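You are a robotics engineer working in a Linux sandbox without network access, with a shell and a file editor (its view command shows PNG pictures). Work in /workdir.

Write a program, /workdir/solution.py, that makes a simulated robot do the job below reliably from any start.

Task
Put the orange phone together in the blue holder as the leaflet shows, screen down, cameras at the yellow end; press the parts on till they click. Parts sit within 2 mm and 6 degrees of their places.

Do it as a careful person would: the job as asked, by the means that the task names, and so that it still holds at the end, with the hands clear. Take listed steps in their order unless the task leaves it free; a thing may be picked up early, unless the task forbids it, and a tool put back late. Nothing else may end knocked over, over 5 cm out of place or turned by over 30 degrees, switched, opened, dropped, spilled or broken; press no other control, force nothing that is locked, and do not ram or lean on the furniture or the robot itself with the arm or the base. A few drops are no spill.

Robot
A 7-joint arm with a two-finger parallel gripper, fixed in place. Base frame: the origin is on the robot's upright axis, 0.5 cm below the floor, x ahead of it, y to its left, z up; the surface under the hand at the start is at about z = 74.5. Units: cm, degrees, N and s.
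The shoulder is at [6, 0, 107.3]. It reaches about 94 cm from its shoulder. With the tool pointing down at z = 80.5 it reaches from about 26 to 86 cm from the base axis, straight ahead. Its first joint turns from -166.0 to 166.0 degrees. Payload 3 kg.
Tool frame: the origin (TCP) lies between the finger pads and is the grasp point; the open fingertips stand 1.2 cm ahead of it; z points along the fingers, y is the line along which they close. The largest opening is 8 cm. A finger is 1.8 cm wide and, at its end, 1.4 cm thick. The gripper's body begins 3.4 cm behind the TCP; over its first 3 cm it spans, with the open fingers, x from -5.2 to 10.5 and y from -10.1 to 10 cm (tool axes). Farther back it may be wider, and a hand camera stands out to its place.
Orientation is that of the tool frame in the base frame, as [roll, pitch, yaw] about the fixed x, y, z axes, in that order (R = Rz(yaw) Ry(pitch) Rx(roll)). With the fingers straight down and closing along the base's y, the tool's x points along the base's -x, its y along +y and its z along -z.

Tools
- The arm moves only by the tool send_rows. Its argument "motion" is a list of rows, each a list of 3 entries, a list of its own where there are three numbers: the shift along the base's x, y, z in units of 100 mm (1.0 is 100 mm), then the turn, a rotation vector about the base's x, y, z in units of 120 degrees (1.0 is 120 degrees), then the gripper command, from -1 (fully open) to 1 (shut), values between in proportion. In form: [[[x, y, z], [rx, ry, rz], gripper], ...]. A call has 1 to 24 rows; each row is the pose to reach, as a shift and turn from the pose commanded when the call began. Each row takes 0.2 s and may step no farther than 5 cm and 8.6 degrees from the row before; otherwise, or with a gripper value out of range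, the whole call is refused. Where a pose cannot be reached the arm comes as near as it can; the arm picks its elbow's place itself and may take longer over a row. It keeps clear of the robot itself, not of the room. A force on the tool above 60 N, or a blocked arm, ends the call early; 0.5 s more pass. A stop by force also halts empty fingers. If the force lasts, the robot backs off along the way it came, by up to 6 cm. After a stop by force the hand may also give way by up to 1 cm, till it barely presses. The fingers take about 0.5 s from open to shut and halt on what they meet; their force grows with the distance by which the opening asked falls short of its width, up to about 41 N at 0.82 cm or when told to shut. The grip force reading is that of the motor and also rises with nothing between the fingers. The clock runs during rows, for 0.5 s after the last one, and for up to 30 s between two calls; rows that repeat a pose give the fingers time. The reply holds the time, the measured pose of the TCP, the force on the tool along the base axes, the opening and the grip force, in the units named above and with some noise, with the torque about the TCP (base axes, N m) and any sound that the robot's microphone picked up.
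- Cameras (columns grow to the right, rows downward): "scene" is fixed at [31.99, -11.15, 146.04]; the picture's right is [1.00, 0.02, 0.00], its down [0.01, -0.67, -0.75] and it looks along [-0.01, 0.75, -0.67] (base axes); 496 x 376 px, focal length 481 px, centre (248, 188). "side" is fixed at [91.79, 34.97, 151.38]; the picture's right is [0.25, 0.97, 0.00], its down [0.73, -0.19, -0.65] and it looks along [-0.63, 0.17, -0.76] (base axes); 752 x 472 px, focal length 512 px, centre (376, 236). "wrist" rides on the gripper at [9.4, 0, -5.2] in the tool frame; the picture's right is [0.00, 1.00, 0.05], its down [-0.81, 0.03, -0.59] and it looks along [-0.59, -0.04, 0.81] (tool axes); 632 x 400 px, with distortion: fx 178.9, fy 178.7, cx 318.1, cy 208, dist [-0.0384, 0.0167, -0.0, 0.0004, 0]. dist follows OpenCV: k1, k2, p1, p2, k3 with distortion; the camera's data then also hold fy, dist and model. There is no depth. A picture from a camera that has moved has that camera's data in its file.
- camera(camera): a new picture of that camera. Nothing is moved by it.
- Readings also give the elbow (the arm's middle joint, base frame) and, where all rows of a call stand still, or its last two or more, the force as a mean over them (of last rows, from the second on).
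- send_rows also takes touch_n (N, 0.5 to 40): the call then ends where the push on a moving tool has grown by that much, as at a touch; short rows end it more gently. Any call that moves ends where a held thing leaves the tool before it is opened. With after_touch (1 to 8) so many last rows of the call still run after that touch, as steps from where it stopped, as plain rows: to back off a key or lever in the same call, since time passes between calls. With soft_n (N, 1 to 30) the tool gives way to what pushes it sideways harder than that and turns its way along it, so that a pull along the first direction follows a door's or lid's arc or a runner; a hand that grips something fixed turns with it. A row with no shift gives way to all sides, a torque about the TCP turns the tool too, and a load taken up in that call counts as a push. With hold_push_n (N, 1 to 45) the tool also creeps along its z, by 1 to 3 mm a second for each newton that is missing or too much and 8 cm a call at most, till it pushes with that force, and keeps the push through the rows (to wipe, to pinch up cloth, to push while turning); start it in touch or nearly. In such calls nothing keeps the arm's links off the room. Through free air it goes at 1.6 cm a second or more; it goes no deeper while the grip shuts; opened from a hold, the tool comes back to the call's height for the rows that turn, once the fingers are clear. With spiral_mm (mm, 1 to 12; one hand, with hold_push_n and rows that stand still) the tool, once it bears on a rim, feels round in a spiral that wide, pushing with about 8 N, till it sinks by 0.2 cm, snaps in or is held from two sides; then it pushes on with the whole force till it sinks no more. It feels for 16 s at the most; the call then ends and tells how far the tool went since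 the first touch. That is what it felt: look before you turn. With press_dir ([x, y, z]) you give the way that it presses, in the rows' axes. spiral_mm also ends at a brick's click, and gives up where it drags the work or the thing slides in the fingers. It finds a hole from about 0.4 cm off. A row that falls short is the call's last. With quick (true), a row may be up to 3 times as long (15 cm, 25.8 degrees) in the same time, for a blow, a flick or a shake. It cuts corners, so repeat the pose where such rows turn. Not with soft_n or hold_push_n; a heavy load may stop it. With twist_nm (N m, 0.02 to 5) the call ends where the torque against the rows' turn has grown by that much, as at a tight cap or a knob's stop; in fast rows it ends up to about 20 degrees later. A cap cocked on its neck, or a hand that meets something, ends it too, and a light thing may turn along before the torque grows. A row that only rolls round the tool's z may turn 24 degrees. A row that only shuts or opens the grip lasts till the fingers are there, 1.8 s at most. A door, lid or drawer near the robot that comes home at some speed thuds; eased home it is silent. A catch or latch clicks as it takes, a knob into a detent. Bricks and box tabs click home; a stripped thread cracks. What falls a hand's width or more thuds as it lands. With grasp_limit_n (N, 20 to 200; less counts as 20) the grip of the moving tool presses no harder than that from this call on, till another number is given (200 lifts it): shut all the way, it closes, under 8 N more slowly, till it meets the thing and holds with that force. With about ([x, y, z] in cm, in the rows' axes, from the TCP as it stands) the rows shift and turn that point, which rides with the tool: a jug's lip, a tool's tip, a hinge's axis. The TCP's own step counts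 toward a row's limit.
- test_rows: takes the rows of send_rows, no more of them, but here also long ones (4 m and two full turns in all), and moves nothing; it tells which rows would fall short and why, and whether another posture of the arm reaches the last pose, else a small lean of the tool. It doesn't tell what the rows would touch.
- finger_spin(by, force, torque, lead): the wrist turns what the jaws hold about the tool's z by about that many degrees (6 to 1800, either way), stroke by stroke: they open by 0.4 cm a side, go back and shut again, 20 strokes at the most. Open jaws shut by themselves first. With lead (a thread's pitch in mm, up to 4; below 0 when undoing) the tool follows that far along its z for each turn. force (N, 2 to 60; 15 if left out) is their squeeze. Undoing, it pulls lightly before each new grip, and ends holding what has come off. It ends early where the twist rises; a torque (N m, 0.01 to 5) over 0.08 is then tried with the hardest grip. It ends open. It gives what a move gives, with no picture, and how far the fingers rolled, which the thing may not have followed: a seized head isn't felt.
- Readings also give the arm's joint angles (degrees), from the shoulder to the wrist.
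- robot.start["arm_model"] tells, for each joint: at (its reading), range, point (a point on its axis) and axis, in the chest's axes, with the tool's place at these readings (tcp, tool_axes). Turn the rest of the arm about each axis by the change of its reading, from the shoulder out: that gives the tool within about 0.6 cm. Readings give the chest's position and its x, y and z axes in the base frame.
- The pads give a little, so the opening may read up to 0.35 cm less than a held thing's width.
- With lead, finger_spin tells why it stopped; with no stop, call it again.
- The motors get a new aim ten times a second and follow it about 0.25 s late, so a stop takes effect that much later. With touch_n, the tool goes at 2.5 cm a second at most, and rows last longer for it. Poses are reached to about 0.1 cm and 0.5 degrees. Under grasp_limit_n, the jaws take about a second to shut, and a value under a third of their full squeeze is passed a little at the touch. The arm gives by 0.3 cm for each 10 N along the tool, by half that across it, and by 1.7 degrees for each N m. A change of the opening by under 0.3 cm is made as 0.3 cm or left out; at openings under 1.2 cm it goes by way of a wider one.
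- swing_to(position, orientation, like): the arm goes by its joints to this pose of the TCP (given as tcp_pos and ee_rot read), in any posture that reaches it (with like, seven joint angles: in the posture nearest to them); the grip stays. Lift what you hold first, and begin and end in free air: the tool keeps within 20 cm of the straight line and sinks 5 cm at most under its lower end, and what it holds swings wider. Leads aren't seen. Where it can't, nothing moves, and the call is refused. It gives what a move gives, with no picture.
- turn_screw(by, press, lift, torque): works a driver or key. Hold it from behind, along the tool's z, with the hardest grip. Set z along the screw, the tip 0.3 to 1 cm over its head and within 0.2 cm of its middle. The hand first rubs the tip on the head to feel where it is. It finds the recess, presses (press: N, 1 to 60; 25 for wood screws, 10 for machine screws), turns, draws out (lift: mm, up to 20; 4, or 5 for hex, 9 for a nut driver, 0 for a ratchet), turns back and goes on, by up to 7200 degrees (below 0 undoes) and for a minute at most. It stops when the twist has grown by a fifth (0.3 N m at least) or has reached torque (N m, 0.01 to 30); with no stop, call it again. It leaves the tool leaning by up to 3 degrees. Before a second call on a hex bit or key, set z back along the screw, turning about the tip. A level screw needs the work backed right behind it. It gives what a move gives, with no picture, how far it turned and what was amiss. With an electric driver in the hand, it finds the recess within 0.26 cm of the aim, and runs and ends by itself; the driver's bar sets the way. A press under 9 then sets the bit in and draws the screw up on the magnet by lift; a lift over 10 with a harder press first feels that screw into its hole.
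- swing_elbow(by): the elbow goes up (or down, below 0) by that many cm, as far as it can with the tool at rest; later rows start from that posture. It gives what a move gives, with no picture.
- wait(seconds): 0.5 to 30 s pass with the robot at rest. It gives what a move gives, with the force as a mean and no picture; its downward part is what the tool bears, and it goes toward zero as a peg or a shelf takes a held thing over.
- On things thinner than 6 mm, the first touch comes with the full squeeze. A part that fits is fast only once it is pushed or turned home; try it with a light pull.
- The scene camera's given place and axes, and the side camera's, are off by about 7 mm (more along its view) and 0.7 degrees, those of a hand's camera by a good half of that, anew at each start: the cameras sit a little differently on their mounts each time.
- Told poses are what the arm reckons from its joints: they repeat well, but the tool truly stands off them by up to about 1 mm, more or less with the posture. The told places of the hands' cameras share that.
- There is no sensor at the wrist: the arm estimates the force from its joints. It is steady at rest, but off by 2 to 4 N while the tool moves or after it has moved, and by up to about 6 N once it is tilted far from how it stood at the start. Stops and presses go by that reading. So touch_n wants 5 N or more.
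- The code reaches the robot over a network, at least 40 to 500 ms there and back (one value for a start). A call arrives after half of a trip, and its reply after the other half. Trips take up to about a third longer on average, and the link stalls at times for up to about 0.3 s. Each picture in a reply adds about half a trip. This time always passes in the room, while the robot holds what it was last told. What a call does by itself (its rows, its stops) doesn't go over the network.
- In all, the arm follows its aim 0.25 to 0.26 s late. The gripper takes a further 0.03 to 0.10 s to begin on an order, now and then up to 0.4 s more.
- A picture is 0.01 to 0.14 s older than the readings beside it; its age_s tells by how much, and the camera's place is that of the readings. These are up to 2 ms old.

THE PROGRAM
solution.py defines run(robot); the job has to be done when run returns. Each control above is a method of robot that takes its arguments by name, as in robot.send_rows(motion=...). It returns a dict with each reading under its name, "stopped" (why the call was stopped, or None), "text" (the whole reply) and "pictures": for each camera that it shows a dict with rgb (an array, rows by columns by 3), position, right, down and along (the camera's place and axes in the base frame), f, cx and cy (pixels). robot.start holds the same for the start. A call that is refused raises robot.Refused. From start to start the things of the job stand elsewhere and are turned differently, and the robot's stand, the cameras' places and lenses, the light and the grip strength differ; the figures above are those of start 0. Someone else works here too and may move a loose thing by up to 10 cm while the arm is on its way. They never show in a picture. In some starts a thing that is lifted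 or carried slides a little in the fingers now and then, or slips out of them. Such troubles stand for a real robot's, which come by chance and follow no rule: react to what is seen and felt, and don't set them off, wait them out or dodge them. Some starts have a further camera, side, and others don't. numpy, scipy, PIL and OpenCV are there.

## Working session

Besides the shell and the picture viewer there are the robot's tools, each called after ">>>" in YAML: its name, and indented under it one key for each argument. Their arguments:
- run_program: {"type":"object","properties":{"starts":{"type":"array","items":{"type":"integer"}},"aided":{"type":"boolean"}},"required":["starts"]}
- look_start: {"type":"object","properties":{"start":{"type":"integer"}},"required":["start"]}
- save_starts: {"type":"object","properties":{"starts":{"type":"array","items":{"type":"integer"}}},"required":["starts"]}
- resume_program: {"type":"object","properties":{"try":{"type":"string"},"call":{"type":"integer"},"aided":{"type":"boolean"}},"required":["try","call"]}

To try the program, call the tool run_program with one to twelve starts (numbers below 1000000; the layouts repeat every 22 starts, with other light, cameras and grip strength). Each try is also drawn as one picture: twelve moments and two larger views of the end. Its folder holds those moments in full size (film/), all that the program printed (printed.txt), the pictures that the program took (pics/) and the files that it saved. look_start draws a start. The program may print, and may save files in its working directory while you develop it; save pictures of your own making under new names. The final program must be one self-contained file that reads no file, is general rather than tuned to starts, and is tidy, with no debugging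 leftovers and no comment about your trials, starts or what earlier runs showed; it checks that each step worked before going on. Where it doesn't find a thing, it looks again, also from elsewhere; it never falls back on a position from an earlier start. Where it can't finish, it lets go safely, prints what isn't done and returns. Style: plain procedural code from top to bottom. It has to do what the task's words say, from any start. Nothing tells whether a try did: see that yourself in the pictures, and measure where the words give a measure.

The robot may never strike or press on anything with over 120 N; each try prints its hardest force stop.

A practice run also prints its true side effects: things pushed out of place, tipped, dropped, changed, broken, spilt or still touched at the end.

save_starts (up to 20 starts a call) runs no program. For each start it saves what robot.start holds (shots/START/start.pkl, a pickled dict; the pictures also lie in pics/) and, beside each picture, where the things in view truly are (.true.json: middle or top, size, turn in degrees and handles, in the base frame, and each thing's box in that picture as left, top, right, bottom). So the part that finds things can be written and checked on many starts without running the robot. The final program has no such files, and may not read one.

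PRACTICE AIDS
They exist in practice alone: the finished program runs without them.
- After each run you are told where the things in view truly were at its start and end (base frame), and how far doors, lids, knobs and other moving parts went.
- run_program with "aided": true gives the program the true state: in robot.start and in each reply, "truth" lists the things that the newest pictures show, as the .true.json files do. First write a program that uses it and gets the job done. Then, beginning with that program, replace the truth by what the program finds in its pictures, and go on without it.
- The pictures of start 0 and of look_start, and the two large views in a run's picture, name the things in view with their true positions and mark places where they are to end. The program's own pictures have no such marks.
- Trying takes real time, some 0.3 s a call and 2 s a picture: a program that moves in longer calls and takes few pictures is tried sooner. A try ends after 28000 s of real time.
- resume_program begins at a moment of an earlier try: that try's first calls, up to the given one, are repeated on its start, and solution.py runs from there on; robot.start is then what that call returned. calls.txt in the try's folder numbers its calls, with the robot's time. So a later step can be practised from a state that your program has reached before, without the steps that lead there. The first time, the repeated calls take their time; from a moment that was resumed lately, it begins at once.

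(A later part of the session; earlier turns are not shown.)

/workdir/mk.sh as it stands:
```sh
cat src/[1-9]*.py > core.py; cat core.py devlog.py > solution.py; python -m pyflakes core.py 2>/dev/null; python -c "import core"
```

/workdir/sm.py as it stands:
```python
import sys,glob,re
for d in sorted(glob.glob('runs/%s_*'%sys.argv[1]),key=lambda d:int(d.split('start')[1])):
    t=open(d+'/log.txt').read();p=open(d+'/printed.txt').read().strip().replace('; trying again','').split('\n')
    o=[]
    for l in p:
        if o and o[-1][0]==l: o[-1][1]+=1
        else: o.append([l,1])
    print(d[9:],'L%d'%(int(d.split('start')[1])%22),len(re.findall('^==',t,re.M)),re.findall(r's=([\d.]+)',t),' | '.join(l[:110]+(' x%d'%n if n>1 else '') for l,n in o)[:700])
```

>>> run_program:
  starts: [1037,1026,1021,1016,3001,3002,3003,3004,3005]
  aided: true

```text
start 1037: the program ran to its end; ended at 1894 s after 1196 calls; force stops 0; side effects: none; picture: runs/060_start1037/film.png
truly, at the start (base frame, cm): screen frame middle [30.6, 70.3, 75.3], turned -66.0 degrees; orange flex strip middle [62.1, 44.2, 75.5], turned 150.0 degrees; green main board middle [60.8, 52.3, 75.3], turned 120.0 degrees; blue charge board middle [54.6, 46.1, 75.4], turned -37.0 degrees; black earpiece middle [70.4, 44.2, 75.4], turned 138.0 degrees; silver memory module middle [74.5, 40.0, 75.3], turned -44.0 degrees; copper heat spreader middle [78.9, 35.7, 75.3], turned 118.0 degrees; large black camera middle [66.3, 40.1, 75.4], turned -46.0 degrees; small gold camera middle [70.2, 27.4, 75.4], turned -68.0 degrees; round vibration motor middle [74.5, 31.5, 75.4], turned -46.0 degrees; white loudspeaker middle [62.3, 36.5, 75.4], turned 135.0 degrees; yellow-edged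 battery middle [29.5, 79.3, 75.2], turned -59.0 degrees; charging coil middle [21.8, 74.7, 75.1], turned 118.0 degrees; orange back shell middle [20.2, 84.2, 75.3], turned 136.0 degrees; lens cover middle [66.0, 31.5, 75.4], turned -50.0 degrees; round fingerprint reader middle [70.4, 35.8, 75.3], turned -59.0 degrees
truly, at the end (base frame, cm): screen frame middle [47.4, 60.7, 75.9], turned -51.0 degrees; orange flex strip middle [46.6, 60.1, 76.2], turned 129.0 degrees; green main board middle [50.5, 63.2, 76.0], turned -51.0 degrees; blue charge board middle [43.6, 57.6, 76.1], turned -51.0 degrees; black earpiece middle [52.4, 62.7, 76.3], turned 129.0 degrees; silver memory module middle [51.0, 61.9, 76.3], turned -51.0 degrees; copper heat spreader middle [49.5, 63.7, 76.2], turned 128.0 degrees; large black camera middle [50.4, 65.1, 76.4], turned -51.0 degrees; small gold camera middle [51.3, 64.0, 76.4], turned -51.0 degrees; round vibration motor middle [42.5, 58.5, 76.3], turned -43.0 degrees; white loudspeaker middle [44.3, 56.3, 76.3], turned 129.0 degrees; yellow-edged battery middle [46.6, 60.1, 76.2], turned -51.0 degrees; charging coil middle [46.6, 60.1, 76.4], turned 129.0 degrees; orange back shell middle [47.4, 60.7, 76.3], turned -51.0 degrees; lens cover middle [50.8, 64.6, 76.9], turned -51.0 degrees; round fingerprint reader middle [49.2, 62.1, 76.9], turned -43.0 degrees
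back shell: the fingers met something beside it

start 1026: the program ran to its end; ended at 1305 s after 909 calls; force stops 0; side effects: none; picture: runs/060_start1026/film.png
truly, at the start (base frame, cm): screen frame middle [73.3, 9.9, 75.4], turned -48.0 degrees; orange flex strip middle [38.4, 62.1, 75.3], turned -24.0 degrees; green main board middle [33.8, 68.7, 75.2], turned -56.0 degrees; blue charge board middle [30.6, 60.9, 75.3], turned -26.0 degrees; black earpiece middle [46.4, 64.7, 75.2], turned -12.0 degrees; silver memory module middle [42.1, 54.6, 75.2], turned 81.0 degrees; copper heat spreader middle [56.5, 59.9, 75.1], turned -9.0 degrees; large black camera middle [51.8, 62.4, 75.3], turned 145.0 degrees; small gold camera middle [49.3, 57.3, 75.3], turned -24.0 degrees; round vibration motor middle [54.9, 54.9, 75.2], turned -24.0 degrees; white loudspeaker middle [44.1, 60.0, 75.2], turned 74.0 degrees; yellow-edged battery middle [69.9, 19.7, 75.3], turned 129.0 degrees; charging coil middle [63.4, 14.4, 75.2], turned 158.0 degrees; orange back shell middle [59.9, 23.1, 75.4], turned -59.0 degrees; lens cover middle [46.9, 51.9, 75.2], turned -7.0 degrees; round fingerprint reader middle [52.5, 49.7, 75.2], turned -26.0 degrees
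truly, at the end (base frame, cm): screen frame middle [59.8, 41.1, 76.0], turned -55.0 degrees; orange flex strip middle [58.9, 40.5, 76.3], turned -55.0 degrees; green main board middle [63.1, 43.4, 76.1], turned -55.0 degrees; blue charge board middle [55.7, 38.2, 76.2], turned -55.0 degrees; black earpiece middle [65.0, 42.8, 76.4], turned -55.0 degrees; silver memory module middle [63.5, 42.1, 76.4], turned 126.0 degrees; copper heat spreader middle [62.1, 44.0, 76.3], turned -55.0 degrees; large black camera middle [63.1, 45.4, 76.5], turned 126.0 degrees; small gold camera middle [64.0, 44.2, 76.5], turned -56.0 degrees; round vibration motor middle [54.6, 39.2, 76.4], turned -43.0 degrees; white loudspeaker middle [56.3, 36.9, 76.4], turned 125.0 degrees; yellow-edged battery middle [59.0, 40.5, 76.3], turned -55.0 degrees; charging coil middle [59.0, 40.5, 76.5], turned 125.0 degrees; orange back shell middle [59.8, 41.1, 76.4], turned -55.0 degrees; lens cover middle [63.5, 44.9, 77.0], turned -55.0 degrees; round fingerprint reader middle [61.8, 42.5, 77.0], turned -39.0 degrees
main board: it is not in the fingers
small camera: it is not in the fingers

start 1021: the program ran to its end; ended at 1300 s after 929 calls; force stops 0; side effects: none; picture: runs/060_start1021/film.png
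truly, at the start (base frame, cm): screen frame middle [15.0, 69.7, 75.6], turned 138.0 degrees; orange flex strip middle [43.8, 57.9, 75.4], turned -40.0 degrees; green main board middle [42.1, 65.3, 75.2], turned 144.0 degrees; blue charge board middle [36.6, 59.1, 75.3], turned 144.0 degrees; black earpiece middle [51.3, 58.7, 75.3], turned -40.0 degrees; silver memory module middle [44.5, 50.6, 75.2], turned 131.0 degrees; copper heat spreader middle [59.6, 51.8, 75.2], turned -40.0 degrees; large black camera middle [47.8, 54.6, 75.4], turned -40.0 degrees; small gold camera middle [52.0, 51.1, 75.4], turned -40.0 degrees; round vibration motor middle [56.1, 47.3, 75.3], turned -11.0 degrees; white loudspeaker middle [55.4, 54.8, 75.3], turned 145.0 degrees; yellow-edged battery middle [9.7, 78.3, 75.5], turned -33.0 degrees; charging coil middle [3.7, 70.7, 75.4], turned 146.0 degrees; orange back shell middle [-1.8, 82.1, 75.5], turned -24.0 degrees; lens cover middle [48.7, 46.7, 75.3], turned 122.0 degrees; round fingerprint reader middle [52.6, 43.2, 75.2], turned 146.0 degrees
truly, at the end (base frame, cm): screen frame middle [30.6, 70.6, 76.2], turned -38.0 degrees; orange flex strip middle [29.8, 69.7, 76.6], turned -38.0 degrees; green main board middle [33.4, 74.2, 76.4], turned -38.0 degrees; blue charge board middle [27.0, 66.1, 76.5], turned -38.0 degrees; black earpiece middle [35.5, 74.1, 76.7], turned -37.0 degrees; silver memory module middle [34.2, 72.9, 76.7], turned 142.0 degrees; copper heat spreader middle [32.1, 74.5, 76.7], turned -38.0 degrees; large black camera middle [32.7, 76.3, 76.8], turned -38.0 degrees; small gold camera middle [34.0, 75.3, 76.8], turned -38.0 degrees; round vibration motor middle [25.6, 66.9, 76.7], turned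 -1.0 degrees; white loudspeaker middle [28.2, 64.9, 76.8], turned 142.0 degrees; yellow-edged battery middle [29.8, 69.7, 76.6], turned -38.0 degrees; charging coil middle [29.8, 69.7, 76.8], turned 142.0 degrees; orange back shell middle [30.6, 70.6, 76.7], turned -38.0 degrees; lens cover middle [33.3, 75.9, 77.4], turned 143.0 degrees; round fingerprint reader middle [32.2, 72.7, 77.4], turned 152.0 degrees
re-pressed back shell 0 None

start 1016: the program ran to its end; ended at 1263 s after 668 calls; force stops 0; side effects: none; picture: runs/060_start1016/film.png
truly, at the start (base frame, cm): screen frame middle [58.6, -2.4, 75.9], turned 82.0 degrees; orange flex strip middle [59.5, 31.1, 75.9], turned -105.0 degrees; green main board middle [53.7, 26.1, 75.7], turned 91.0 degrees; blue charge board middle [63.2, 24.5, 75.8], turned 82.0 degrees; black earpiece middle [54.8, 37.9, 75.8], turned 80.0 degrees; silver memory module middle [68.7, 47.2, 75.7], turned -97.0 degrees; copper heat spreader middle [57.0, 49.4, 75.7], turned 66.0 degrees; large black camera middle [60.4, 37.1, 75.8], turned 65.0 degrees; small gold camera middle [61.7, 42.4, 75.8], turned 80.0 degrees; round vibration motor middle [62.9, 48.3, 75.8], turned 91.0 degrees; white loudspeaker middle [66.7, 36.0, 75.8], turned 99.0 degrees; yellow-edged battery middle [53.5, -11.4, 75.8], turned 60.0 degrees; charging coil middle [61.9, -12.1, 75.8], turned 87.0 degrees; orange back shell middle [54.5, -20.6, 75.9], turned 81.0 degrees; lens cover middle [67.4, 41.2, 75.8], turned 98.0 degrees; round fingerprint reader middle [55.8, 43.5, 75.7], turned -100.0 degrees
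truly, at the end (base frame, cm): screen frame middle [59.4, 1.6, 75.3], turned 82.0 degrees; orange flex strip middle [59.5, 31.1, 75.9], turned -105.0 degrees; green main board middle [53.7, 26.1, 75.7], turned 91.0 degrees; blue charge board middle [63.2, 24.5, 75.8], turned 82.0 degrees; black earpiece middle [54.8, 37.9, 75.8], turned 80.0 degrees; silver memory module middle [68.7, 47.2, 75.7], turned -97.0 degrees; copper heat spreader middle [57.0, 49.4, 75.7], turned 66.0 degrees; large black camera middle [60.4, 37.1, 75.8], turned 65.0 degrees; small gold camera middle [61.7, 42.4, 75.8], turned 80.0 degrees; round vibration motor middle [62.9, 48.3, 75.8], turned 91.0 degrees; white loudspeaker middle [66.7, 36.0, 75.8], turned 99.0 degrees; yellow-edged battery middle [53.5, -11.4, 75.8], turned 60.0 degrees; charging coil middle [61.9, -12.1, 75.8], turned 87.0 degrees; orange back shell middle [54.5, -20.6, 75.9], turned 81.0 degrees; lens cover middle [67.4, 41.2, 75.8], turned 98.0 degrees; round fingerprint reader middle [55.8, 43.5, 75.7], turned -100.0 degrees
screen frame: it is not in the fingers
screen frame: it is not in the fingers
screen frame: the fingers met something beside it
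screen frame: the fingers met something beside it
screen frame: the fingers met something beside it
screen frame: the fingers met something beside it
screen frame: the fingers met something beside it
screen frame: the fingers met something beside it
screen frame: the fingers met something beside it
screen frame: the fingers met something beside it
screen frame: the fingers met something beside it
screen frame: the fingers met something beside it
screen frame: the fingers met something beside it
screen frame: the fingers met something beside it
screen frame: the fingers met something beside it
screen frame: the fingers met something beside it
screen frame: the fingers met something beside it
screen frame: the fingers met something beside it
screen frame: it is not in the fingers
screen frame: the fingers met something beside it
Not done: the screen frame could not be put in. Parts not in the phone: screen frame, charge board, main board, flex strip, earpiece, memory module, heat spreader, large camera, small camera, loudspeaker, vibration motor, battery, charging coil, back shell, fingerprint reader, lens cover.

start 3001: the program ran to its end; ended at 1467 s after 948 calls; force stops 1, the hardest at 60 N; side effects: none; picture: runs/060_start3001/film.png
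truly, at the start (base frame, cm): screen frame middle [15.0, 69.7, 75.6], turned 138.0 degrees; orange flex strip middle [43.8, 57.9, 75.4], turned -40.0 degrees; green main board middle [42.1, 65.3, 75.2], turned 144.0 degrees; blue charge board middle [36.6, 59.1, 75.3], turned 144.0 degrees; black earpiece middle [51.3, 58.7, 75.3], turned -40.0 degrees; silver memory module middle [44.5, 50.6, 75.2], turned 131.0 degrees; copper heat spreader middle [59.6, 51.8, 75.2], turned -40.0 degrees; large black camera middle [47.8, 54.6, 75.4], turned -40.0 degrees; small gold camera middle [52.0, 51.1, 75.4], turned -40.0 degrees; round vibration motor middle [56.1, 47.4, 75.3], turned -11.0 degrees; white loudspeaker middle [55.4, 54.8, 75.3], turned 145.0 degrees; yellow-edged battery middle [9.7, 78.3, 75.5], turned -33.0 degrees; charging coil middle [3.7, 70.7, 75.4], turned 146.0 degrees; orange back shell middle [-1.8, 82.1, 75.5], turned -24.0 degrees; lens cover middle [48.7, 46.7, 75.3], turned 122.0 degrees; round fingerprint reader middle [52.6, 43.2, 75.2], turned 146.0 degrees
truly, at the end (base frame, cm): screen frame middle [30.6, 70.6, 76.2], turned -38.0 degrees; orange flex strip middle [29.8, 69.7, 76.6], turned -38.0 degrees; green main board middle [33.4, 74.2, 76.4], turned -38.0 degrees; blue charge board middle [27.0, 66.1, 76.5], turned -38.0 degrees; silver memory module middle [34.2, 72.9, 76.7], turned 142.0 degrees; copper heat spreader middle [32.1, 74.5, 76.7], turned -38.0 degrees; large black camera middle [32.7, 76.3, 76.8], turned -38.0 degrees; white loudspeaker middle [28.2, 64.9, 76.8], turned 142.0 degrees; yellow-edged battery middle [29.8, 69.7, 76.6], turned -38.0 degrees; charging coil middle [29.8, 69.7, 76.8], turned 141.0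 degrees; orange back shell middle [30.6, 70.6, 76.7], turned -38.0 degrees; lens cover middle [33.4, 75.8, 77.4], turned 142.0 degrees; round fingerprint reader middle [32.2, 72.7, 77.4], turned 153.0 degrees; leaflet middle [51.4, 83.1, 86.0], turned -34.0 degrees; module rest middle [47.5, 54.9, 74.2], turned -40.0 degrees; housing parts rest middle [6.8, 74.8, 74.7], turned -35.0 degrees

start 3002: the program ran to its end; ended at 2346 s after 1678 calls; force stops 0; side effects: none; picture: runs/060_start3002/film.png
truly, at the start (base frame, cm): screen frame middle [41.6, 62.6, 75.5], turned -89.0 degrees; orange flex strip middle [66.4, 33.6, 75.4], turned -29.0 degrees; green main board middle [63.2, 40.8, 75.2], turned -54.0 degrees; blue charge board middle [58.3, 33.1, 75.3], turned 178.0 degrees; black earpiece middle [73.9, 36.3, 75.3], turned -3.0 degrees; silver memory module middle [78.8, 33.5, 75.2], turned -29.0 degrees; copper heat spreader middle [83.8, 31.1, 75.2], turned 140.0 degrees; large black camera middle [71.1, 31.0, 75.3], turned -29.0 degrees; small gold camera middle [75.9, 28.3, 75.3], turned -29.0 degrees; round vibration motor middle [80.6, 26.0, 75.3], turned -31.0 degrees; white loudspeaker middle [68.3, 25.3, 75.3], turned -16.0 degrees; yellow-edged battery middle [42.0, 73.3, 75.4], turned -101.0 degrees; charging coil middle [33.4, 70.2, 75.3], turned -45.0 degrees; orange back shell middle [34.9, 80.6, 75.5], turned -75.0 degrees; lens cover middle [72.8, 23.3, 75.2], turned 147.0 degrees; round fingerprint reader middle [77.9, 20.4, 75.2], turned 136.0 degrees
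truly, at the end (base frame, cm): screen frame middle [53.2, 51.3, 76.1], turned -54.0 degrees; orange flex strip middle [52.3, 50.7, 76.5], turned -54.0 degrees; green main board middle [56.7, 53.8, 76.3], turned -54.0 degrees; blue charge board middle [48.9, 48.2, 76.4], turned -54.0 degrees; black earpiece middle [58.7, 53.2, 76.6], turned -54.0 degrees; silver memory module middle [57.1, 52.4, 76.6], turned -54.0 degrees; copper heat spreader middle [55.7, 54.4, 76.5], turned 126.0 degrees; large black camera middle [56.7, 55.9, 76.7], turned -54.0 degrees; small gold camera middle [57.6, 54.7, 76.7], turned -54.0 degrees; round vibration motor middle [47.8, 49.3, 76.6], turned -17.0 degrees; white loudspeaker middle [49.6, 46.8, 76.6], turned 126.0 degrees; yellow-edged battery middle [52.4, 50.7, 76.5], turned -54.0 degrees; charging coil middle [52.4, 50.7, 76.7], turned -54.0 degrees; orange back shell middle [53.2, 51.3, 76.6], turned -54.0 degrees; lens cover middle [57.1, 55.4, 77.3], turned 127.0 degrees; round fingerprint reader middle [55.3, 52.8, 77.3], turned 163.0 degrees
charge board: the fingers met something beside it
charge board: it is not in the fingers
memory module: it is not in the fingers
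vibration motor: it is not in the fingers

start 3003: the program ran to its end; ended at 1356 s after 890 calls; force stops 0; side effects: none; picture: runs/060_start3003/film.png
truly, at the start (base frame, cm): screen frame middle [76.1, 10.5, 75.8], turned -63.0 degrees; orange flex strip middle [40.2, 66.8, 75.7], turned -106.0 degrees; green main board middle [42.2, 73.7, 75.5], turned -85.0 degrees; blue charge board middle [32.8, 70.5, 75.6], turned -63.0 degrees; black earpiece middle [45.9, 62.8, 75.6], turned 76.0 degrees; silver memory module middle [47.5, 57.6, 75.5], turned -68.0 degrees; copper heat spreader middle [49.5, 52.3, 75.5], turned 115.0 degrees; large black camera middle [37.4, 49.3, 75.7], turned 126.0 degrees; small gold camera middle [40.0, 60.8, 75.7], turned 104.0 degrees; round vibration motor middle [43.6, 50.8, 75.6], turned -101.0 degrees; white loudspeaker middle [34.7, 59.4, 75.6], turned -75.0 degrees; yellow-edged battery middle [76.0, 22.2, 75.6], turned 146.0 degrees; charging coil middle [66.4, 17.2, 75.6], turned 89.0 degrees; orange back shell middle [67.0, 30.6, 75.7], turned 119.0 degrees; lens cover middle [36.4, 53.9, 75.6], turned 111.0 degrees; round fingerprint reader middle [42.0, 55.9, 75.5], turned 93.0 degrees
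truly, at the end (base frame, cm): screen frame middle [56.7, 39.0, 76.4], turned -59.0 degrees; orange flex strip middle [55.7, 38.4, 76.8], turned -59.0 degrees; green main board middle [60.6, 41.3, 76.6], turned -59.0 degrees; blue charge board middle [51.7, 36.1, 76.7], turned -60.0 degrees; silver memory module middle [60.9, 39.7, 76.9], turned -59.0 degrees; copper heat spreader middle [59.5, 42.1, 76.8], turned 121.0 degrees; large black camera middle [60.8, 43.5, 77.0], turned 120.0 degrees; white loudspeaker middle [52.3, 34.5, 76.9], turned -59.0 degrees; yellow-edged battery middle [55.7, 38.4, 76.8], turned -60.0 degrees; charging coil middle [55.7, 38.4, 77.0], turned 121.0 degrees; orange back shell middle [56.7, 39.0, 76.9], turned -59.0 degrees; lens cover middle [61.2, 42.9, 77.6], turned 121.0 degrees; round fingerprint reader middle [59.0, 40.4, 77.6], turned 68.0 degrees; leaflet middle [84.7, 46.3, 86.5], turned -65.0 degrees; housing parts rest middle [71.2, 20.0, 74.9], turned -63.0 degrees; module rest middle [40.3, 61.5, 74.5], turned -75.0 degrees

start 3004: the program ran to its end; ended at 1698 s after 945 calls; force stops 0; side effects: none; picture: runs/060_start3004/film.png
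truly, at the start (base frame, cm): screen frame middle [15.9, 76.8, 75.4], turned 157.0 degrees; orange flex strip middle [50.1, 55.4, 75.4], turned -75.0 degrees; green main board middle [53.5, 63.3, 75.2], turned 114.0 degrees; blue charge board middle [43.9, 60.2, 75.3], turned -62.0 degrees; black earpiece middle [57.0, 52.0, 75.3], turned -98.0 degrees; silver memory module middle [58.4, 45.9, 75.2], turned -75.0 degrees; copper heat spreader middle [60.2, 40.1, 75.2], turned -90.0 degrees; large black camera middle [51.5, 50.0, 75.3], turned -75.0 degrees; small gold camera middle [52.7, 44.3, 75.3], turned 104.0 degrees; round vibration motor middle [54.5, 38.9, 75.3], turned -75.0 degrees; white loudspeaker middle [46.2, 48.8, 75.3], turned 95.0 degrees; yellow-edged battery middle [6.3, 84.0, 75.3], turned -177.0 degrees; charging coil middle [5.1, 75.4, 75.2], turned 158.0 degrees; orange back shell middle [-3.7, 79.3, 75.3], turned -178.0 degrees; lens cover middle [47.4, 42.7, 75.2], turned 122.0 degrees; round fingerprint reader middle [49.0, 37.3, 75.2], turned 96.0 degrees
truly, at the end (base frame, cm): screen frame middle [30.8, 67.4, 76.0], turned -33.0 degrees; orange flex strip middle [30.2, 66.5, 76.3], turned -33.0 degrees; green main board middle [33.1, 70.9, 76.1], turned -33.0 degrees; blue charge board middle [27.9, 63.0, 76.2], turned -34.0 degrees; black earpiece middle [35.1, 71.0, 76.4], turned -33.0 degrees; silver memory module middle [34.0, 69.7, 76.4], turned -34.0 degrees; copper heat spreader middle [32.0, 71.1, 76.4], turned -33.0 degrees; large black camera middle [32.4, 72.8, 76.5], turned -34.0 degrees; small gold camera middle [33.7, 72.0, 76.5], turned 147.0 degrees; round vibration motor middle [26.6, 63.6, 76.4], turned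 -68.0 degrees; white loudspeaker middle [29.1, 62.0, 76.5], turned 147.0 degrees; yellow-edged battery middle [30.2, 66.5, 76.3], turned -34.0 degrees; charging coil middle [30.2, 66.5, 76.5], turned 146.0 degrees; orange back shell middle [30.8, 67.4, 76.4], turned -34.0 degrees; lens cover middle [33.0, 72.4, 77.1], turned 146.0 degrees; round fingerprint reader middle [32.2, 69.4, 77.1], turned 117.0 degrees

start 3005: the program ran to its end; ended at 1263 s after 869 calls; force stops 0; side effects: none; picture: runs/060_start3005/film.png
truly, at the start (base frame, cm): screen frame middle [31.8, 69.0, 75.7], turned 11.0 degrees; orange flex strip middle [52.7, 46.4, 75.6], turned -28.0 degrees; green main board middle [50.1, 53.6, 75.4], turned 155.0 degrees; blue charge board middle [45.3, 45.5, 75.5], turned -27.0 degrees; black earpiece middle [59.8, 48.7, 75.5], turned -28.0 degrees; silver memory module middle [64.4, 46.3, 75.4], turned -28.0 degrees; copper heat spreader middle [68.6, 43.6, 75.4], turned 142.0 degrees; large black camera middle [57.2, 44.0, 75.6], turned -28.0 degrees; small gold camera middle [63.9, 34.6, 75.6], turned -38.0 degrees; round vibration motor middle [61.7, 41.4, 75.5], turned -31.0 degrees; white loudspeaker middle [55.2, 39.4, 75.5], turned 146.0 degrees; yellow-edged battery middle [23.5, 78.4, 75.6], turned -25.0 degrees; charging coil middle [19.8, 69.4, 75.5], turned -40.0 degrees; orange back shell middle [11.4, 76.1, 75.6], turned -13.0 degrees; lens cover middle [59.1, 36.8, 75.5], turned -44.0 degrees; round fingerprint reader middle [66.4, 39.2, 75.5], turned 126.0 degrees
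truly, at the end (base frame, cm): screen frame middle [42.1, 62.8, 76.3], turned -50.0 degrees; orange flex strip middle [41.3, 62.1, 76.6], turned -49.0 degrees; green main board middle [45.5, 65.7, 76.5], turned -50.0 degrees; blue charge board middle [38.0, 59.3, 76.6], turned -50.0 degrees; black earpiece middle [47.5, 65.2, 76.8], turned -50.0 degrees; silver memory module middle [46.0, 64.2, 76.7], turned -49.0 degrees; copper heat spreader middle [44.3, 66.2, 76.7], turned 132.0 degrees; large black camera middle [45.3, 67.8, 76.9], turned -49.0 degrees; small gold camera middle [46.3, 66.6, 76.9], turned -49.0 degrees; round vibration motor middle [36.8, 60.3, 76.8], turned -27.0 degrees; white loudspeaker middle [38.8, 57.9, 76.8], turned 131.0 degrees; yellow-edged battery middle [41.3, 62.1, 76.6], turned -49.0 degrees; charging coil middle [41.3, 62.1, 76.8], turned -49.0 degrees; orange back shell middle [42.1, 62.8, 76.7], turned -49.0 degrees; lens cover middle [45.7, 67.2, 77.5], turned -49.0 degrees; round fingerprint reader middle [44.1, 64.5, 77.4], turned 133.0 degrees
```

```bash
cd /workdir && cat f.sh && python sm.py 060 | head -60; . ./f.sh; sec 060:1016 "screen frame" 70
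```

```text
sec(){ awk "/^== $2/{p=1} /^== /&&!/^== $2/{p=0} p" runs/${1/:/_start}/log.txt | cut -c1-170 | head -${3:-40}; }
start1016 L4 1 ['0.9674'] screen frame: it is not in the fingers x2 | screen frame: the fingers met something beside it x16 | screen frame: it is not in the fingers | screen frame: the fingers met something beside it | Not done: the screen frame could not be put in. Parts not in the phone: screen frame, charge board, main board
start1021 L9 16 ['1.0711', '1.0705'] re-pressed back shell 0 None
start1026 L14 16 ['0.9652', '0.9490'] main board: it is not in the fingers | small camera: it is not in the fingers
start1037 L3 16 ['0.9352', '0.9342'] back shell: the fingers met something beside it
start3001 L9 16 ['1.0632', '1.0691'] 
start3002 L10 16 ['1.0065', '1.0054'] charge board: the fingers met something beside it | charge board: it is not in the fingers | memory module: it is not in the fingers | vibration motor: it is not in the fingers
start3003 L11 16 ['1.0898', '1.0728'] 
start3004 L12 16 ['0.9802', '0.9845'] 
start3005 L13 16 ['1.0269', '1.0235'] 
== screen frame call 168 t 320.6
  loc 53  U1.41/0.88 D0.34/0.40 (58.53 -2.36 75.78) 81.8 tilt 0   T[58.6, -2.4] 82/0 z[75.6, 76.3]
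  take 178 off 0.5 0.0 1.9 open 4.61/5.80 lean 0 wrist 174
  letgo 178 142.9 -71.3 -2.0 [1.4, 2.2, 6.1]
   gf [(4.29, 1.1), (4.7, 0.0), (5.71, 0.1), (5.71, 0.0)]
  ** 182 screen frame: it is not in the fingers
  loc 54  U1.41/0.89 D0.05/0.12 (58.71 -1.69 75.74) 82.3 tilt 0   T[58.7, -1.7] 83/0 z[75.6, 76.3]
  take 194 off -0.6 -0.4 0.4 open 4.61/5.80 lean 0 wrist 174
  letgo 194 136.6 -70.7 -3.9 [0.9, -0.3, 1.3]
   gf [(4.29, 0.0), (4.7, 0.0), (5.71, 0.0), (5.71, 0.1)]
  ** 198 screen frame: it is not in the fingers
  loc 55  U0.98/0.61 D0.10/0.16 U~1.40/0.88 D~0.10/0.16 (59.31 1.31 75.13) 81.9 tilt 20   T[59.3, 1.4] 82/19 z[74.0, 76.6]
  loc 56  U1.01/0.63 D-0.10/-0.03 U~1.38/0.86 D~0.33/0.40 (59.32 1.26 75.15) 82.5 tilt 19   T[59.3, 1.4] 82/19 z[74.0, 76.6]
  take 220 off 0.2 0.0 11.8 open 6.21/5.80 lean 19 wrist 171
  letgo 220 102.1 126.5 22.7 [-1.1, 1.7, 0.3]
   gf [(5.89, 0.0), (6.29, 0.1), (7.51, 0.1), (7.51, 0.0)]
  ** 224 screen frame: the fingers met something beside it
  loc 57  U0.97/0.61 D0.19/0.25 U~1.37/0.86 D~0.35/0.42 (59.30 1.24 75.21) 82.5 tilt 19   T[59.3, 1.4] 82/19 z[74.0, 76.6]
  take 246 off 0.5 -0.6 11.3 open 6.21/5.80 lean 19 wrist 170
  letgo 246 98.4 48.0 23.0 [-1.5, 2.4, 1.0]
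   gf [(5.89, 0.1), (6.29, 0.0), (7.51, 0.1), (7.51, 0.1)]
  ** 250 screen frame: the fingers met something beside it
  loc 58  U1.01/0.63 D0.22/0.28 U~1.39/0.87 D~0.35/0.41 (59.31 1.26 75.19) 82.5 tilt 18   T[59.3, 1.4] 82/19 z[74.0, 76.6]
  take 272 off 0.7 -0.5 11.7 open 6.21/5.80 lean 18 wrist 171
  letgo 272 107.2 205.6 22.8 [0.3, 0.8, 1.1]
   gf [(5.89, 0.1), (6.29, 0.1), (7.51, 0.1), (7.51, 0.0)]
  ** 276 screen frame: the fingers met something beside it
  loc 59  U1.00/0.63 D0.24/0.31 U~1.37/0.85 D~0.32/0.38 (59.30 1.25 75.20) 82.5 tilt 19   T[59.3, 1.4] 82/19 z[74.0, 76.6]
  take 298 off -0.4 0.2 10.9 open 6.21/5.80 lean 19 wrist 171
  letgo 298 102.0 125.8 22.3 [-0.5, 2.0, 1.4]
   gf [(5.89, 0.1), (6.29, 0.0), (7.51, 0.1), (7.51, 0.0)]
  ** 302 screen frame: the fingers met something beside it
  loc 60  U0.99/0.62 D-0.07/-0.01 U~1.36/0.85 D~0.35/0.41 (59.33 1.28 75.14) 82.5 tilt 19   T[59.3, 1.4] 82/19 z[74.0, 76.6]
  take 324 off -0.7 -0.1 11.7 open 6.21/5.80 lean 19 wrist 170
  letgo 324 97.6 47.0 22.7 [1.3, -0.6, -0.9]
   gf [(5.89, 0.1), (6.29, 0.2), (7.51, 0.1), (7.51, 0.1)]
  ** 328 screen frame: the fingers met something beside it
  loc 61  U0.98/0.61 D-0.09/-0.02 U~1.38/0.87 D~0.33/0.39 (59.32 1.25 75.15) 82.4 tilt 19   T[59.3, 1.4] 82/19 z[74.0, 76.6]
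  take 350 off -0.1 -0.0 12.2 open 6.21/5.80 lean 19 wrist 171
  letgo 350 106.8 204.9 22.8 [1.2, 1.2, 1.0]
   gf [(5.89, 0.0), (6.29, 0.0), (7.51, 0.1), (7.51, 0.1)]
  ** 354 screen frame: the fingers met something beside it
  loc 62  U0.98/0.62 D0.21/0.28 U~1.35/0.84 D~0.33/0.40 (59.28 1.25 75.18) 82.6 tilt 19   T[59.3, 1.4] 82/19 z[74.0, 76.6]
  take 376 off 0.0 0.2 11.6 open 6.21/5.80 lean 19 wrist 171
  letgo 376 102.0 126.0 22.8 [0.2, 0.2, 0.0]
   gf [(5.89, 0.1), (6.29, 0.2), (7.51, 0.1), (7.51, 0.0)]
  ** 380 screen frame: the fingers met something beside it
  loc 63  U0.98/0.61 D0.21/0.27 U~1.35/0.84 D~0.34/0.41 (59.28 1.26 75.19) 82.5 tilt 19   T[59.3, 1.4] 82/19 z[74.0, 76.6]
  take 402 off -0.9 0.1 11.2 open 6.21/5.80 lean 19 wrist 170
  letgo 402 97.5 46.3 22.6 [0.4, 2.7, 1.6]
   gf [(5.89, 0.0), (6.29, 0.0), (7.51, 0.0), (7.51, 0.1)]
  ** 406 screen frame: the fingers met something beside it
  loc 64  U0.98/0.62 D-0.09/-0.03 U~1.36/0.84 D~0.36/0.42 (59.30 1.26 75.14) 82.6 tilt 19   T[59.3, 1.4] 82/19 z[74.0, 76.6]
  take 428 off 0.8 -0.7 12.7 open 6.21/5.80 lean 19 wrist 171
  letgo 428 107.3 205.6 23.3 [0.6, 0.1, -0.3]
   gf [(5.89, 0.0), (6.29, 0.1), (7.51, 0.1), (7.51, 0.1)]
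  ** 432 screen frame: the fingers met something beside it
  loc 65  U0.99/0.62 D-0.11/-0.04 U~1.37/0.85 D~0.34/0.40 (59.30 1.26 75.14) 82.6 tilt 19   T[59.3, 1.4] 82/19 z[74.0, 76.6]
  take 454 off 0.6 -0.2 12.3 open 6.21/5.80 lean 19 wrist 171
  letgo 454 102.3 126.7 23.1 [-0.1, -0.1, 0.1]
   gf [(5.89, 0.1), (6.29, 0.0), (7.51, 0.1), (7.51, 0.0)]
  ** 458 screen frame: the fingers met something beside it
  loc 66  U0.99/0.62 D0.22/0.29 U~1.34/0.83 D~0.30/0.36 (59.28 1.28 75.16) 82.7 tilt 19   T[59.3, 1.4] 82/19 z[74.0, 76.6]
  take 480 off 0.2 0.2 11.4 open 6.21/5.80 lean 19 wrist 170
  letgo 480 97.3 47.5 22.6 [0.5, 0.9, 1.6]
   gf [(5.89, 0.2), (6.29, 0.1), (7.51, 0.2), (7.51, 0.2)]
  ** 484 screen frame: the fingers met something beside it
  loc 67  U0.95/0.59 D-0.15/-0.08 U~1.38/0.86 D~0.31/0.38 (59.31 1.27 75.12) 82.6 tilt 19   T[59.3, 1.4] 82/19 z[74.0, 76.6]
  take 506 off -0.1 0.2 12.0 open 6.21/5.80 lean 19 wrist 171
  letgo 506 106.3 204.8 22.4 [0.6, 1.2, 0.1]
```

View /workdir/runs/060_start1016/film.png

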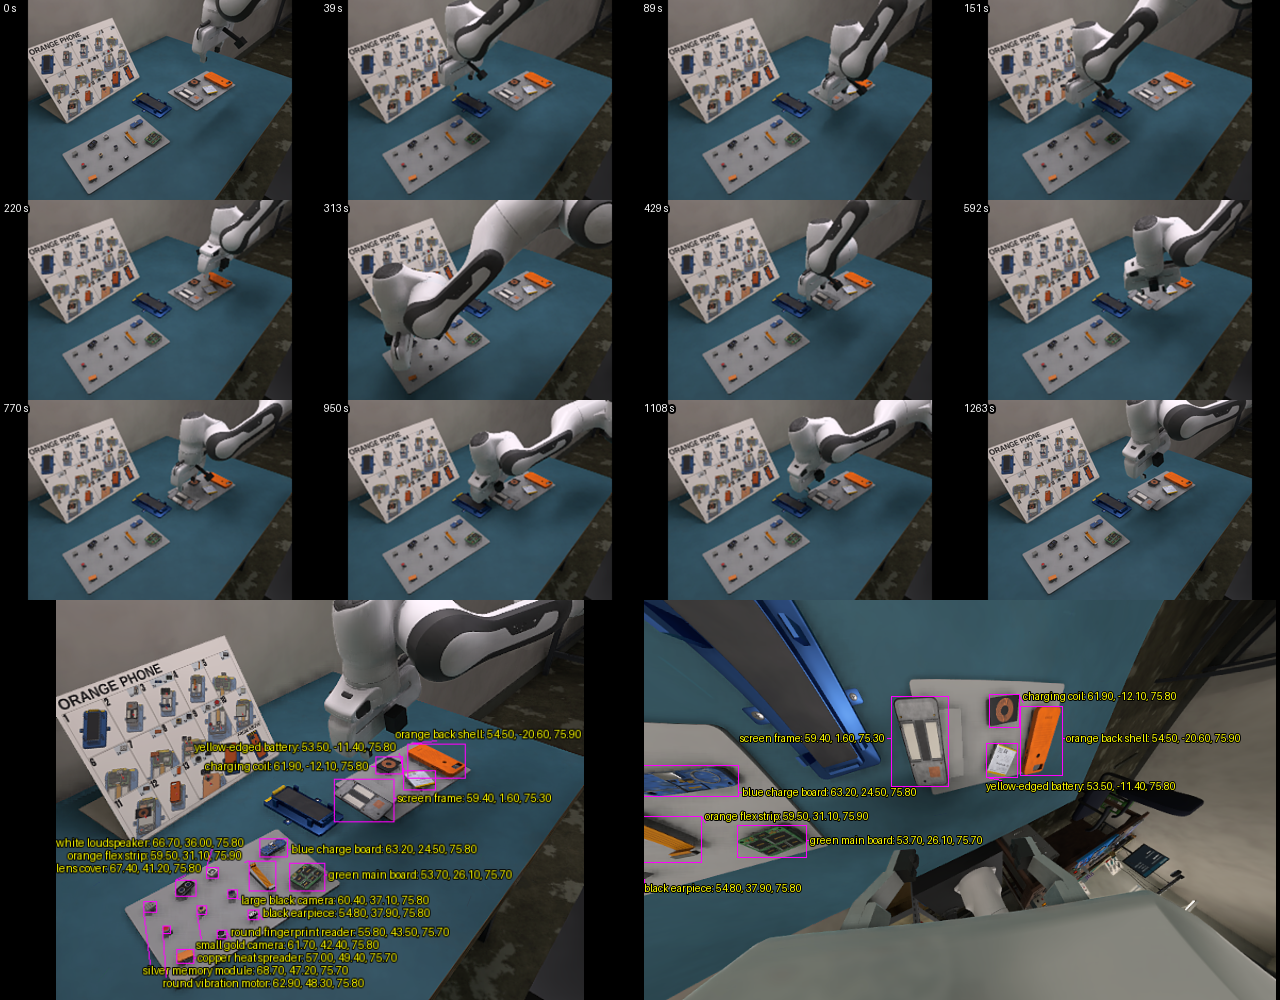

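```bash
cd /workdir && grep -h "^==" runs/060_start3002/log.txt | tr '\n' ';'; echo; grep -h "^==" runs/060_start1037/log.txt | tr '\n' ';'; echo; . ./f.sh; sec 060:3002 "memory module" 60 | cut -c1-150; cat mr.sh rs.py; grep cpu runs/060*/log.txt
```

```text
== screen frame call 136 t 224.0;== charge board call 189 t 290.2;== main board call 720 t 1060.0;== flex strip call 764 t 1110.0;== earpiece call 817 t 1173.2;== memory module call 855 t 1221.3;== heat spreader call 971 t 1395.0;== large camera call 1051 t 1505.5;== small camera call 1094 t 1554.9;== loudspeaker call 1133 t 1601.6;== vibration motor call 1230 t 1744.4;== battery call 1396 t 1958.5;== charging coil call 1481 t 2072.9;== back shell call 1520 t 2118.7;== fingerprint reader call 1596 t 2239.2;== lens cover call 1635 t 2289.1;
== screen frame call 323 t 541.4;== charge board call 371 t 617.0;== main board call 432 t 710.1;== flex strip call 474 t 778.5;== earpiece call 528 t 854.8;== memory module call 572 t 919.7;== heat spreader call 619 t 987.8;== large camera call 689 t 1103.4;== small camera call 728 t 1165.5;== loudspeaker call 772 t 1230.6;== vibration motor call 814 t 1290.8;== battery call 863 t 1362.3;== charging coil call 955 t 1507.8;== back shell call 995 t 1566.3;== fingerprint reader call 1115 t 1770.2;== lens cover call 1153 t 1826.7;
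== memory module call 855 t 1221.3
  phone 178 0.3 0.0 -0.15 share 0.62
  loc 179  U1.55/1.02 D0.21/0.19 x0.28/0.26 y0.30/0.27 (78.93 33.59 75.01) -29.0 tilt 0   T[78.9, 33.6] -29/0 z[75.0, 75.4]
  take 870 off 0.2 -0.0 0.1 open 1.50/1.61 lean 6 wrist 36
  letgo 873 1.8 -0.5 28.9 [-0.8, -1.9, 1.2]
   gf [(0.0, 15.9), (0.61, 0.0), (0.82, 0.1), (0.82, 0.0)]
  ** 877 memory module: it is not in the fingers
  phone 180 -0.3 0.2 0.04 share 0.69
  loc 181  U0.16/0.33 D0.78/0.76 x0.44/0.42 y0.13/0.11 U~0.20/0.35 D~0.81/0.79 (46.29 36.27 73.87) -12.5 tilt 180  
  loc 182  U0.16/0.34 D0.68/0.66 x0.34/0.32 y0.50/0.48 U~0.11/0.28 D~0.68/0.66 (46.25 36.25 73.87) -12.2 tilt 180  
  take 896 off 0.5 0.6 0.0 open 1.50/1.61 lean 27 wrist 36
  letgo 900 -0.4 -0.5 15.9 [-1.6, -2.7, 0.7]
   gf [(1.5, 19.6), (1.6, 0.1), (2.11, 0.0), (7.99, 0.2), (7.99, 0.1)]
  phone 183 0.2 -0.2 0.01 share 0.67
  loc 184  U-0.04/0.15 D-0.22/-0.24 x0.87/0.81 y0.69/0.72 U~-0.12/0.05 D~0.20/0.17 (44.46 39.84 74.21) 48.4 tilt 90   T[44.6, 39.8] 48/90 z[73.5, 74.9
  take 921 off 0.1 -0.5 -0.4 open 1.56/1.61 lean 27 wrist 93
  letgo 925 -0.9 -0.2 0.0 [-1.4, -2.9, 5.5]
   gf [(1.56, 19.4), (1.67, 0.0), (2.14, 0.0), (2.14, 0.1)]
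  phone 185 0.1 -0.1 0.03 share 0.70
  loc 186  U1.35/0.88 D0.74/0.71 x0.33/0.31 y0.31/0.34 (40.43 45.30 73.51) 51.7 tilt 0   T[40.4, 45.3] 51/0 z[73.5, 73.9]
  take 943 off 0.4 -0.4 -0.4 open 1.50/1.61 lean 0 wrist 89
  hand 187  | 0.98 y0.4 r-0.0 | 1.00 y1.4 r0.0 (57.19 52.30 77.67) -54.1  T[57.2, 52.3] -54/0 z[77.7, 78.1]
  letgo 950 -0.4 -0.3 0.6 [1.3, -0.4, 6.6]
   gf [(1.5, 20.6), (1.6, 0.6), (2.11, 0.0), (2.11, 0.0)]
  phone 188 0.3 0.7 0.02 share 0.58
  seat memory module: 1.45/0.78 -0.3 0.1 0.7 0.3 T -0.2 0.3 0.0 0
  touch 962 0.8 lean 0
    ! 968 ['heard: snap'] (57.34 52.34 77.94) -144.0
  push 970  10/-1:0.7 17/2:0.5 26/-0:0.2 32/3:0.3 40/2:0.1 44/2:-0.6 49/-0:-0.6 1/1:0.6
# usage: sh mr.sh run key [count]  -> solution.py that resumes and mounts count parts
sh mk.sh && python rs.py "$1" "$2" >> solution.py && cat >> solution.py <<EOT
def resume(robot):
    job=restore(robot)
    if not hasattr(job,'table'):
        job.table=job.holder[2,3]-2.24*job.scale
    if not hasattr(job,'catches'): job.catches=sum(PARTS[n].catch for n in job.mounted)
    if not hasattr(job,'view_to_spare'):
        pic=robot.r.camera(camera='wrist')['pictures']['wrist'];job.view_to_spare=max(np.degrees(np.arctan(pic['cy']/pic['f']))-tilt_of(relative(job.pose,camera_pose(pic)))+4,0);print('spare',job.view_to_spare)
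    job.spacings=getattr(job,'spacings',np.array([11,7.7]))
    job.holding=None;job.blocked=getattr(job,'blocked',[])
    if not hasattr(job,'posts'): job.posts=dict(job.places)
    for name in list(PARTS)[len(job.mounted):][:${3:-1}]: mount(job,name)
    move(job,raised(job.pose,10))
EOT
# usage: rs.py rundir partname  -> prints a prelude restoring job state
import sys,pickle,base64,glob
d=glob.glob('runs/'+sys.argv[1].replace(':','_start')+('' if ':' in sys.argv[1] else '*'))[0]
c,b=pickle.load(open(d+'/states.pkl','rb'))[int(sys.argv[2]) if sys.argv[2].isdigit() else sys.argv[2]]
print(f'''
def restore(robot):
    import base64
    job=SimpleNamespace(**pickle.loads(base64.b64decode({base64.b64encode(b)!r})),robot=robot,reading=robot.start)
    if 'tcp_pos' in robot.start: job.pose=tool_pose(robot.start)
    D.calls={c};D.job=job
    return job
''');print(d,'call',c,file=sys.stderr)
runs/060_start1016/log.txt:cpu 160.421838815
runs/060_start1021/log.txt:cpu 112.627830093
runs/060_start1026/log.txt:cpu 125.433769488
runs/060_start1037/log.txt:cpu 169.785151476
runs/060_start3001/log.txt:cpu 115.27647252
runs/060_start3002/log.txt:cpu 351.006075811
runs/060_start3003/log.txt:cpu 117.134242561
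runs/060_start3004/log.txt:cpu 125.609393824
runs/060_start3005/log.txt:cpu 120.185099948
```

```bash
cd /workdir && sed -n 1,40p src/1_head.py; grep -n "HOLDER_STOPS" -A4 src/1_head.py; cat src/3_geom.py | grep "^def"; grep -n "^def" src/4_vision.py; cat sub.py
```

```text
"""Put the orange phone together in the blue holder, in the order of the leaflet.

Lengths are in cm, angles in degrees, forces in N. A pose is a 4 x 4 matrix.
"""
from collections import namedtuple
from functools import lru_cache
from itertools import product
from types import SimpleNamespace

import cv2
import numpy as np
from scipy import fft, ndimage
from scipy.optimize import least_squares
from scipy.spatial.transform import Rotation

# ---------------------------------------------------------------------------
# What the things look like
# ---------------------------------------------------------------------------
# A drawing is a list of level patches at nominal size, painted in order; the first is the
# outline. x runs across the phone, y toward its camera end, z up from the part's underside.
# A patch with a wall is the top of a block that high. Only sharp patches are used to measure.

Patch = namedtuple("Patch", "x y width length radius z colour wall sharp", defaults=(0, True))

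BLACK, DARK, GREY, STEEL, WHITE = ((v, v, v) for v in (25, 50, 100, 140, 205))
GREEN, BLUE, NAVY = (50, 105, 60), (40, 70, 135), (25, 30, 75)
GOLD, YELLOW, AMBER = (190, 155, 70), (205, 175, 25), (200, 135, 20)
ORANGE, RUST, COPPER, RED = (205, 100, 25), (164, 80, 20), (190, 115, 65), (185, 45, 35)


def disc(x, y, diameter, z, colour, wall=0, sharp=True):
    return Patch(x, y, diameter, diameter, diameter / 2, z, colour, wall, sharp)


def socket(x, y, width, length):
    """A socket of the main board: bright rim, dark floor and gold contact."""
    return [Patch(x, y, width + 0.3, length + 0.3, 0, 0.3, STEEL, sharp=False),
            Patch(x, y, width + 0.1, length + 0.1, 0, 0.24, DARK, sharp=False),
            Patch(x, y, 0.58 * width, 0.16, 0, 0.24, GOLD)]

129:HOLDER_STOPS = (*[Patch(x, y, 0.6, 1.3, 0, 0.5, BLUE) for x in (-3.4, 3.4) for y in (-5, 5)],
130-                Patch(0, -7.2, 4.0, 0.7, 0, 0.5, BLUE))
def make_pose(position=(0, 0, 0), turn=(0, 0, 0)):
def level_pose(position, yaw=0):
def raised(pose, height):
def apply(pose, points):
def relative(base, pose):
def distance(pose, other):
def turn_between(start, end):
def yaw_of(pose):
def tilt_of(pose):
def wrap(angle, period=360):
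def direction(yaw):
def unit(vectors):
def first(items):
7:def camera_pose(picture):
14:def make_view(picture, correction, zoom=1):
28:def project(view, points, camera=None):
42:def rays(view, pixels):
49:def sample(image, pixels, method=cv2.INTER_LINEAR):
53:def hide_box(view, pose, low, high):
62:def rule_out(view, points):
69:def outline(patch, spacing):
87:def paint(patches, points):
97:def shades(rgb):
104:def edge_field(image):
111:def square_grid(radius, cell):
118:def drawing_of(name, way):
133:def face_of(drawing):
138:def radius_of(name):
142:def size_of(name):
148:def lying(name, turn, scale=1.0):
155:def ways_to_lie(name):
161:def period_of(name, way):
168:def way_up(pose):
174:def templates(name, way):
199:def search(view, name, scale, plane, radius, way=UPRIGHT, turn=90):
240:def edge_model(patches):
256:def find_edges(view, drawing, scale, pose, reach):
287:def edge_errors(edges, scale, pose, camera=None):
292:def agreeing_share(found, scale, pose):
297:def soften(errors, limit):
302:def fit(views, drawing, scale, guess, freedom, reaches=(4, 2.5, 1.5, 1.5)):
322:def fit_camera(views, name, scale, guess):
356:def meeting_depth(base, ray, other):
362:def stereo_points(view, other):
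381:def face_model(name):
389:def likeness(view, name, scale, pose):
405:def faintest_side(views, patch, scale, pose):
414:def search_both(views, name, way, scale, plane, radius, turn=90):
426:def find_tilt(views, name, way, scale, pose):
436:def locate(views, name, way, scale, centre, tilted):
def sub(f,a,b):
    import glob
    f=glob.glob('src/%s_*.py'%f)[0] if isinstance(f,int) else f
    s=open(f).read();assert s.count(a)==1,(f,a,s.count(a));open(f,'w').write(s.replace(a,b))
def fun(f,name,text):
    import glob,re
    f=glob.glob('src/%s_*.py'%f)[0];s=open(f).read()
    i=s.index('def %s('%name);m=re.search(r'\n\n\n(?=\S)',s[i:]);j=i+m.start() if m else len(s)-1
    open(f,'w').write(s[:i]+text.strip('\n')+s[j:] if text else s[:i]+s[j+3:])
```

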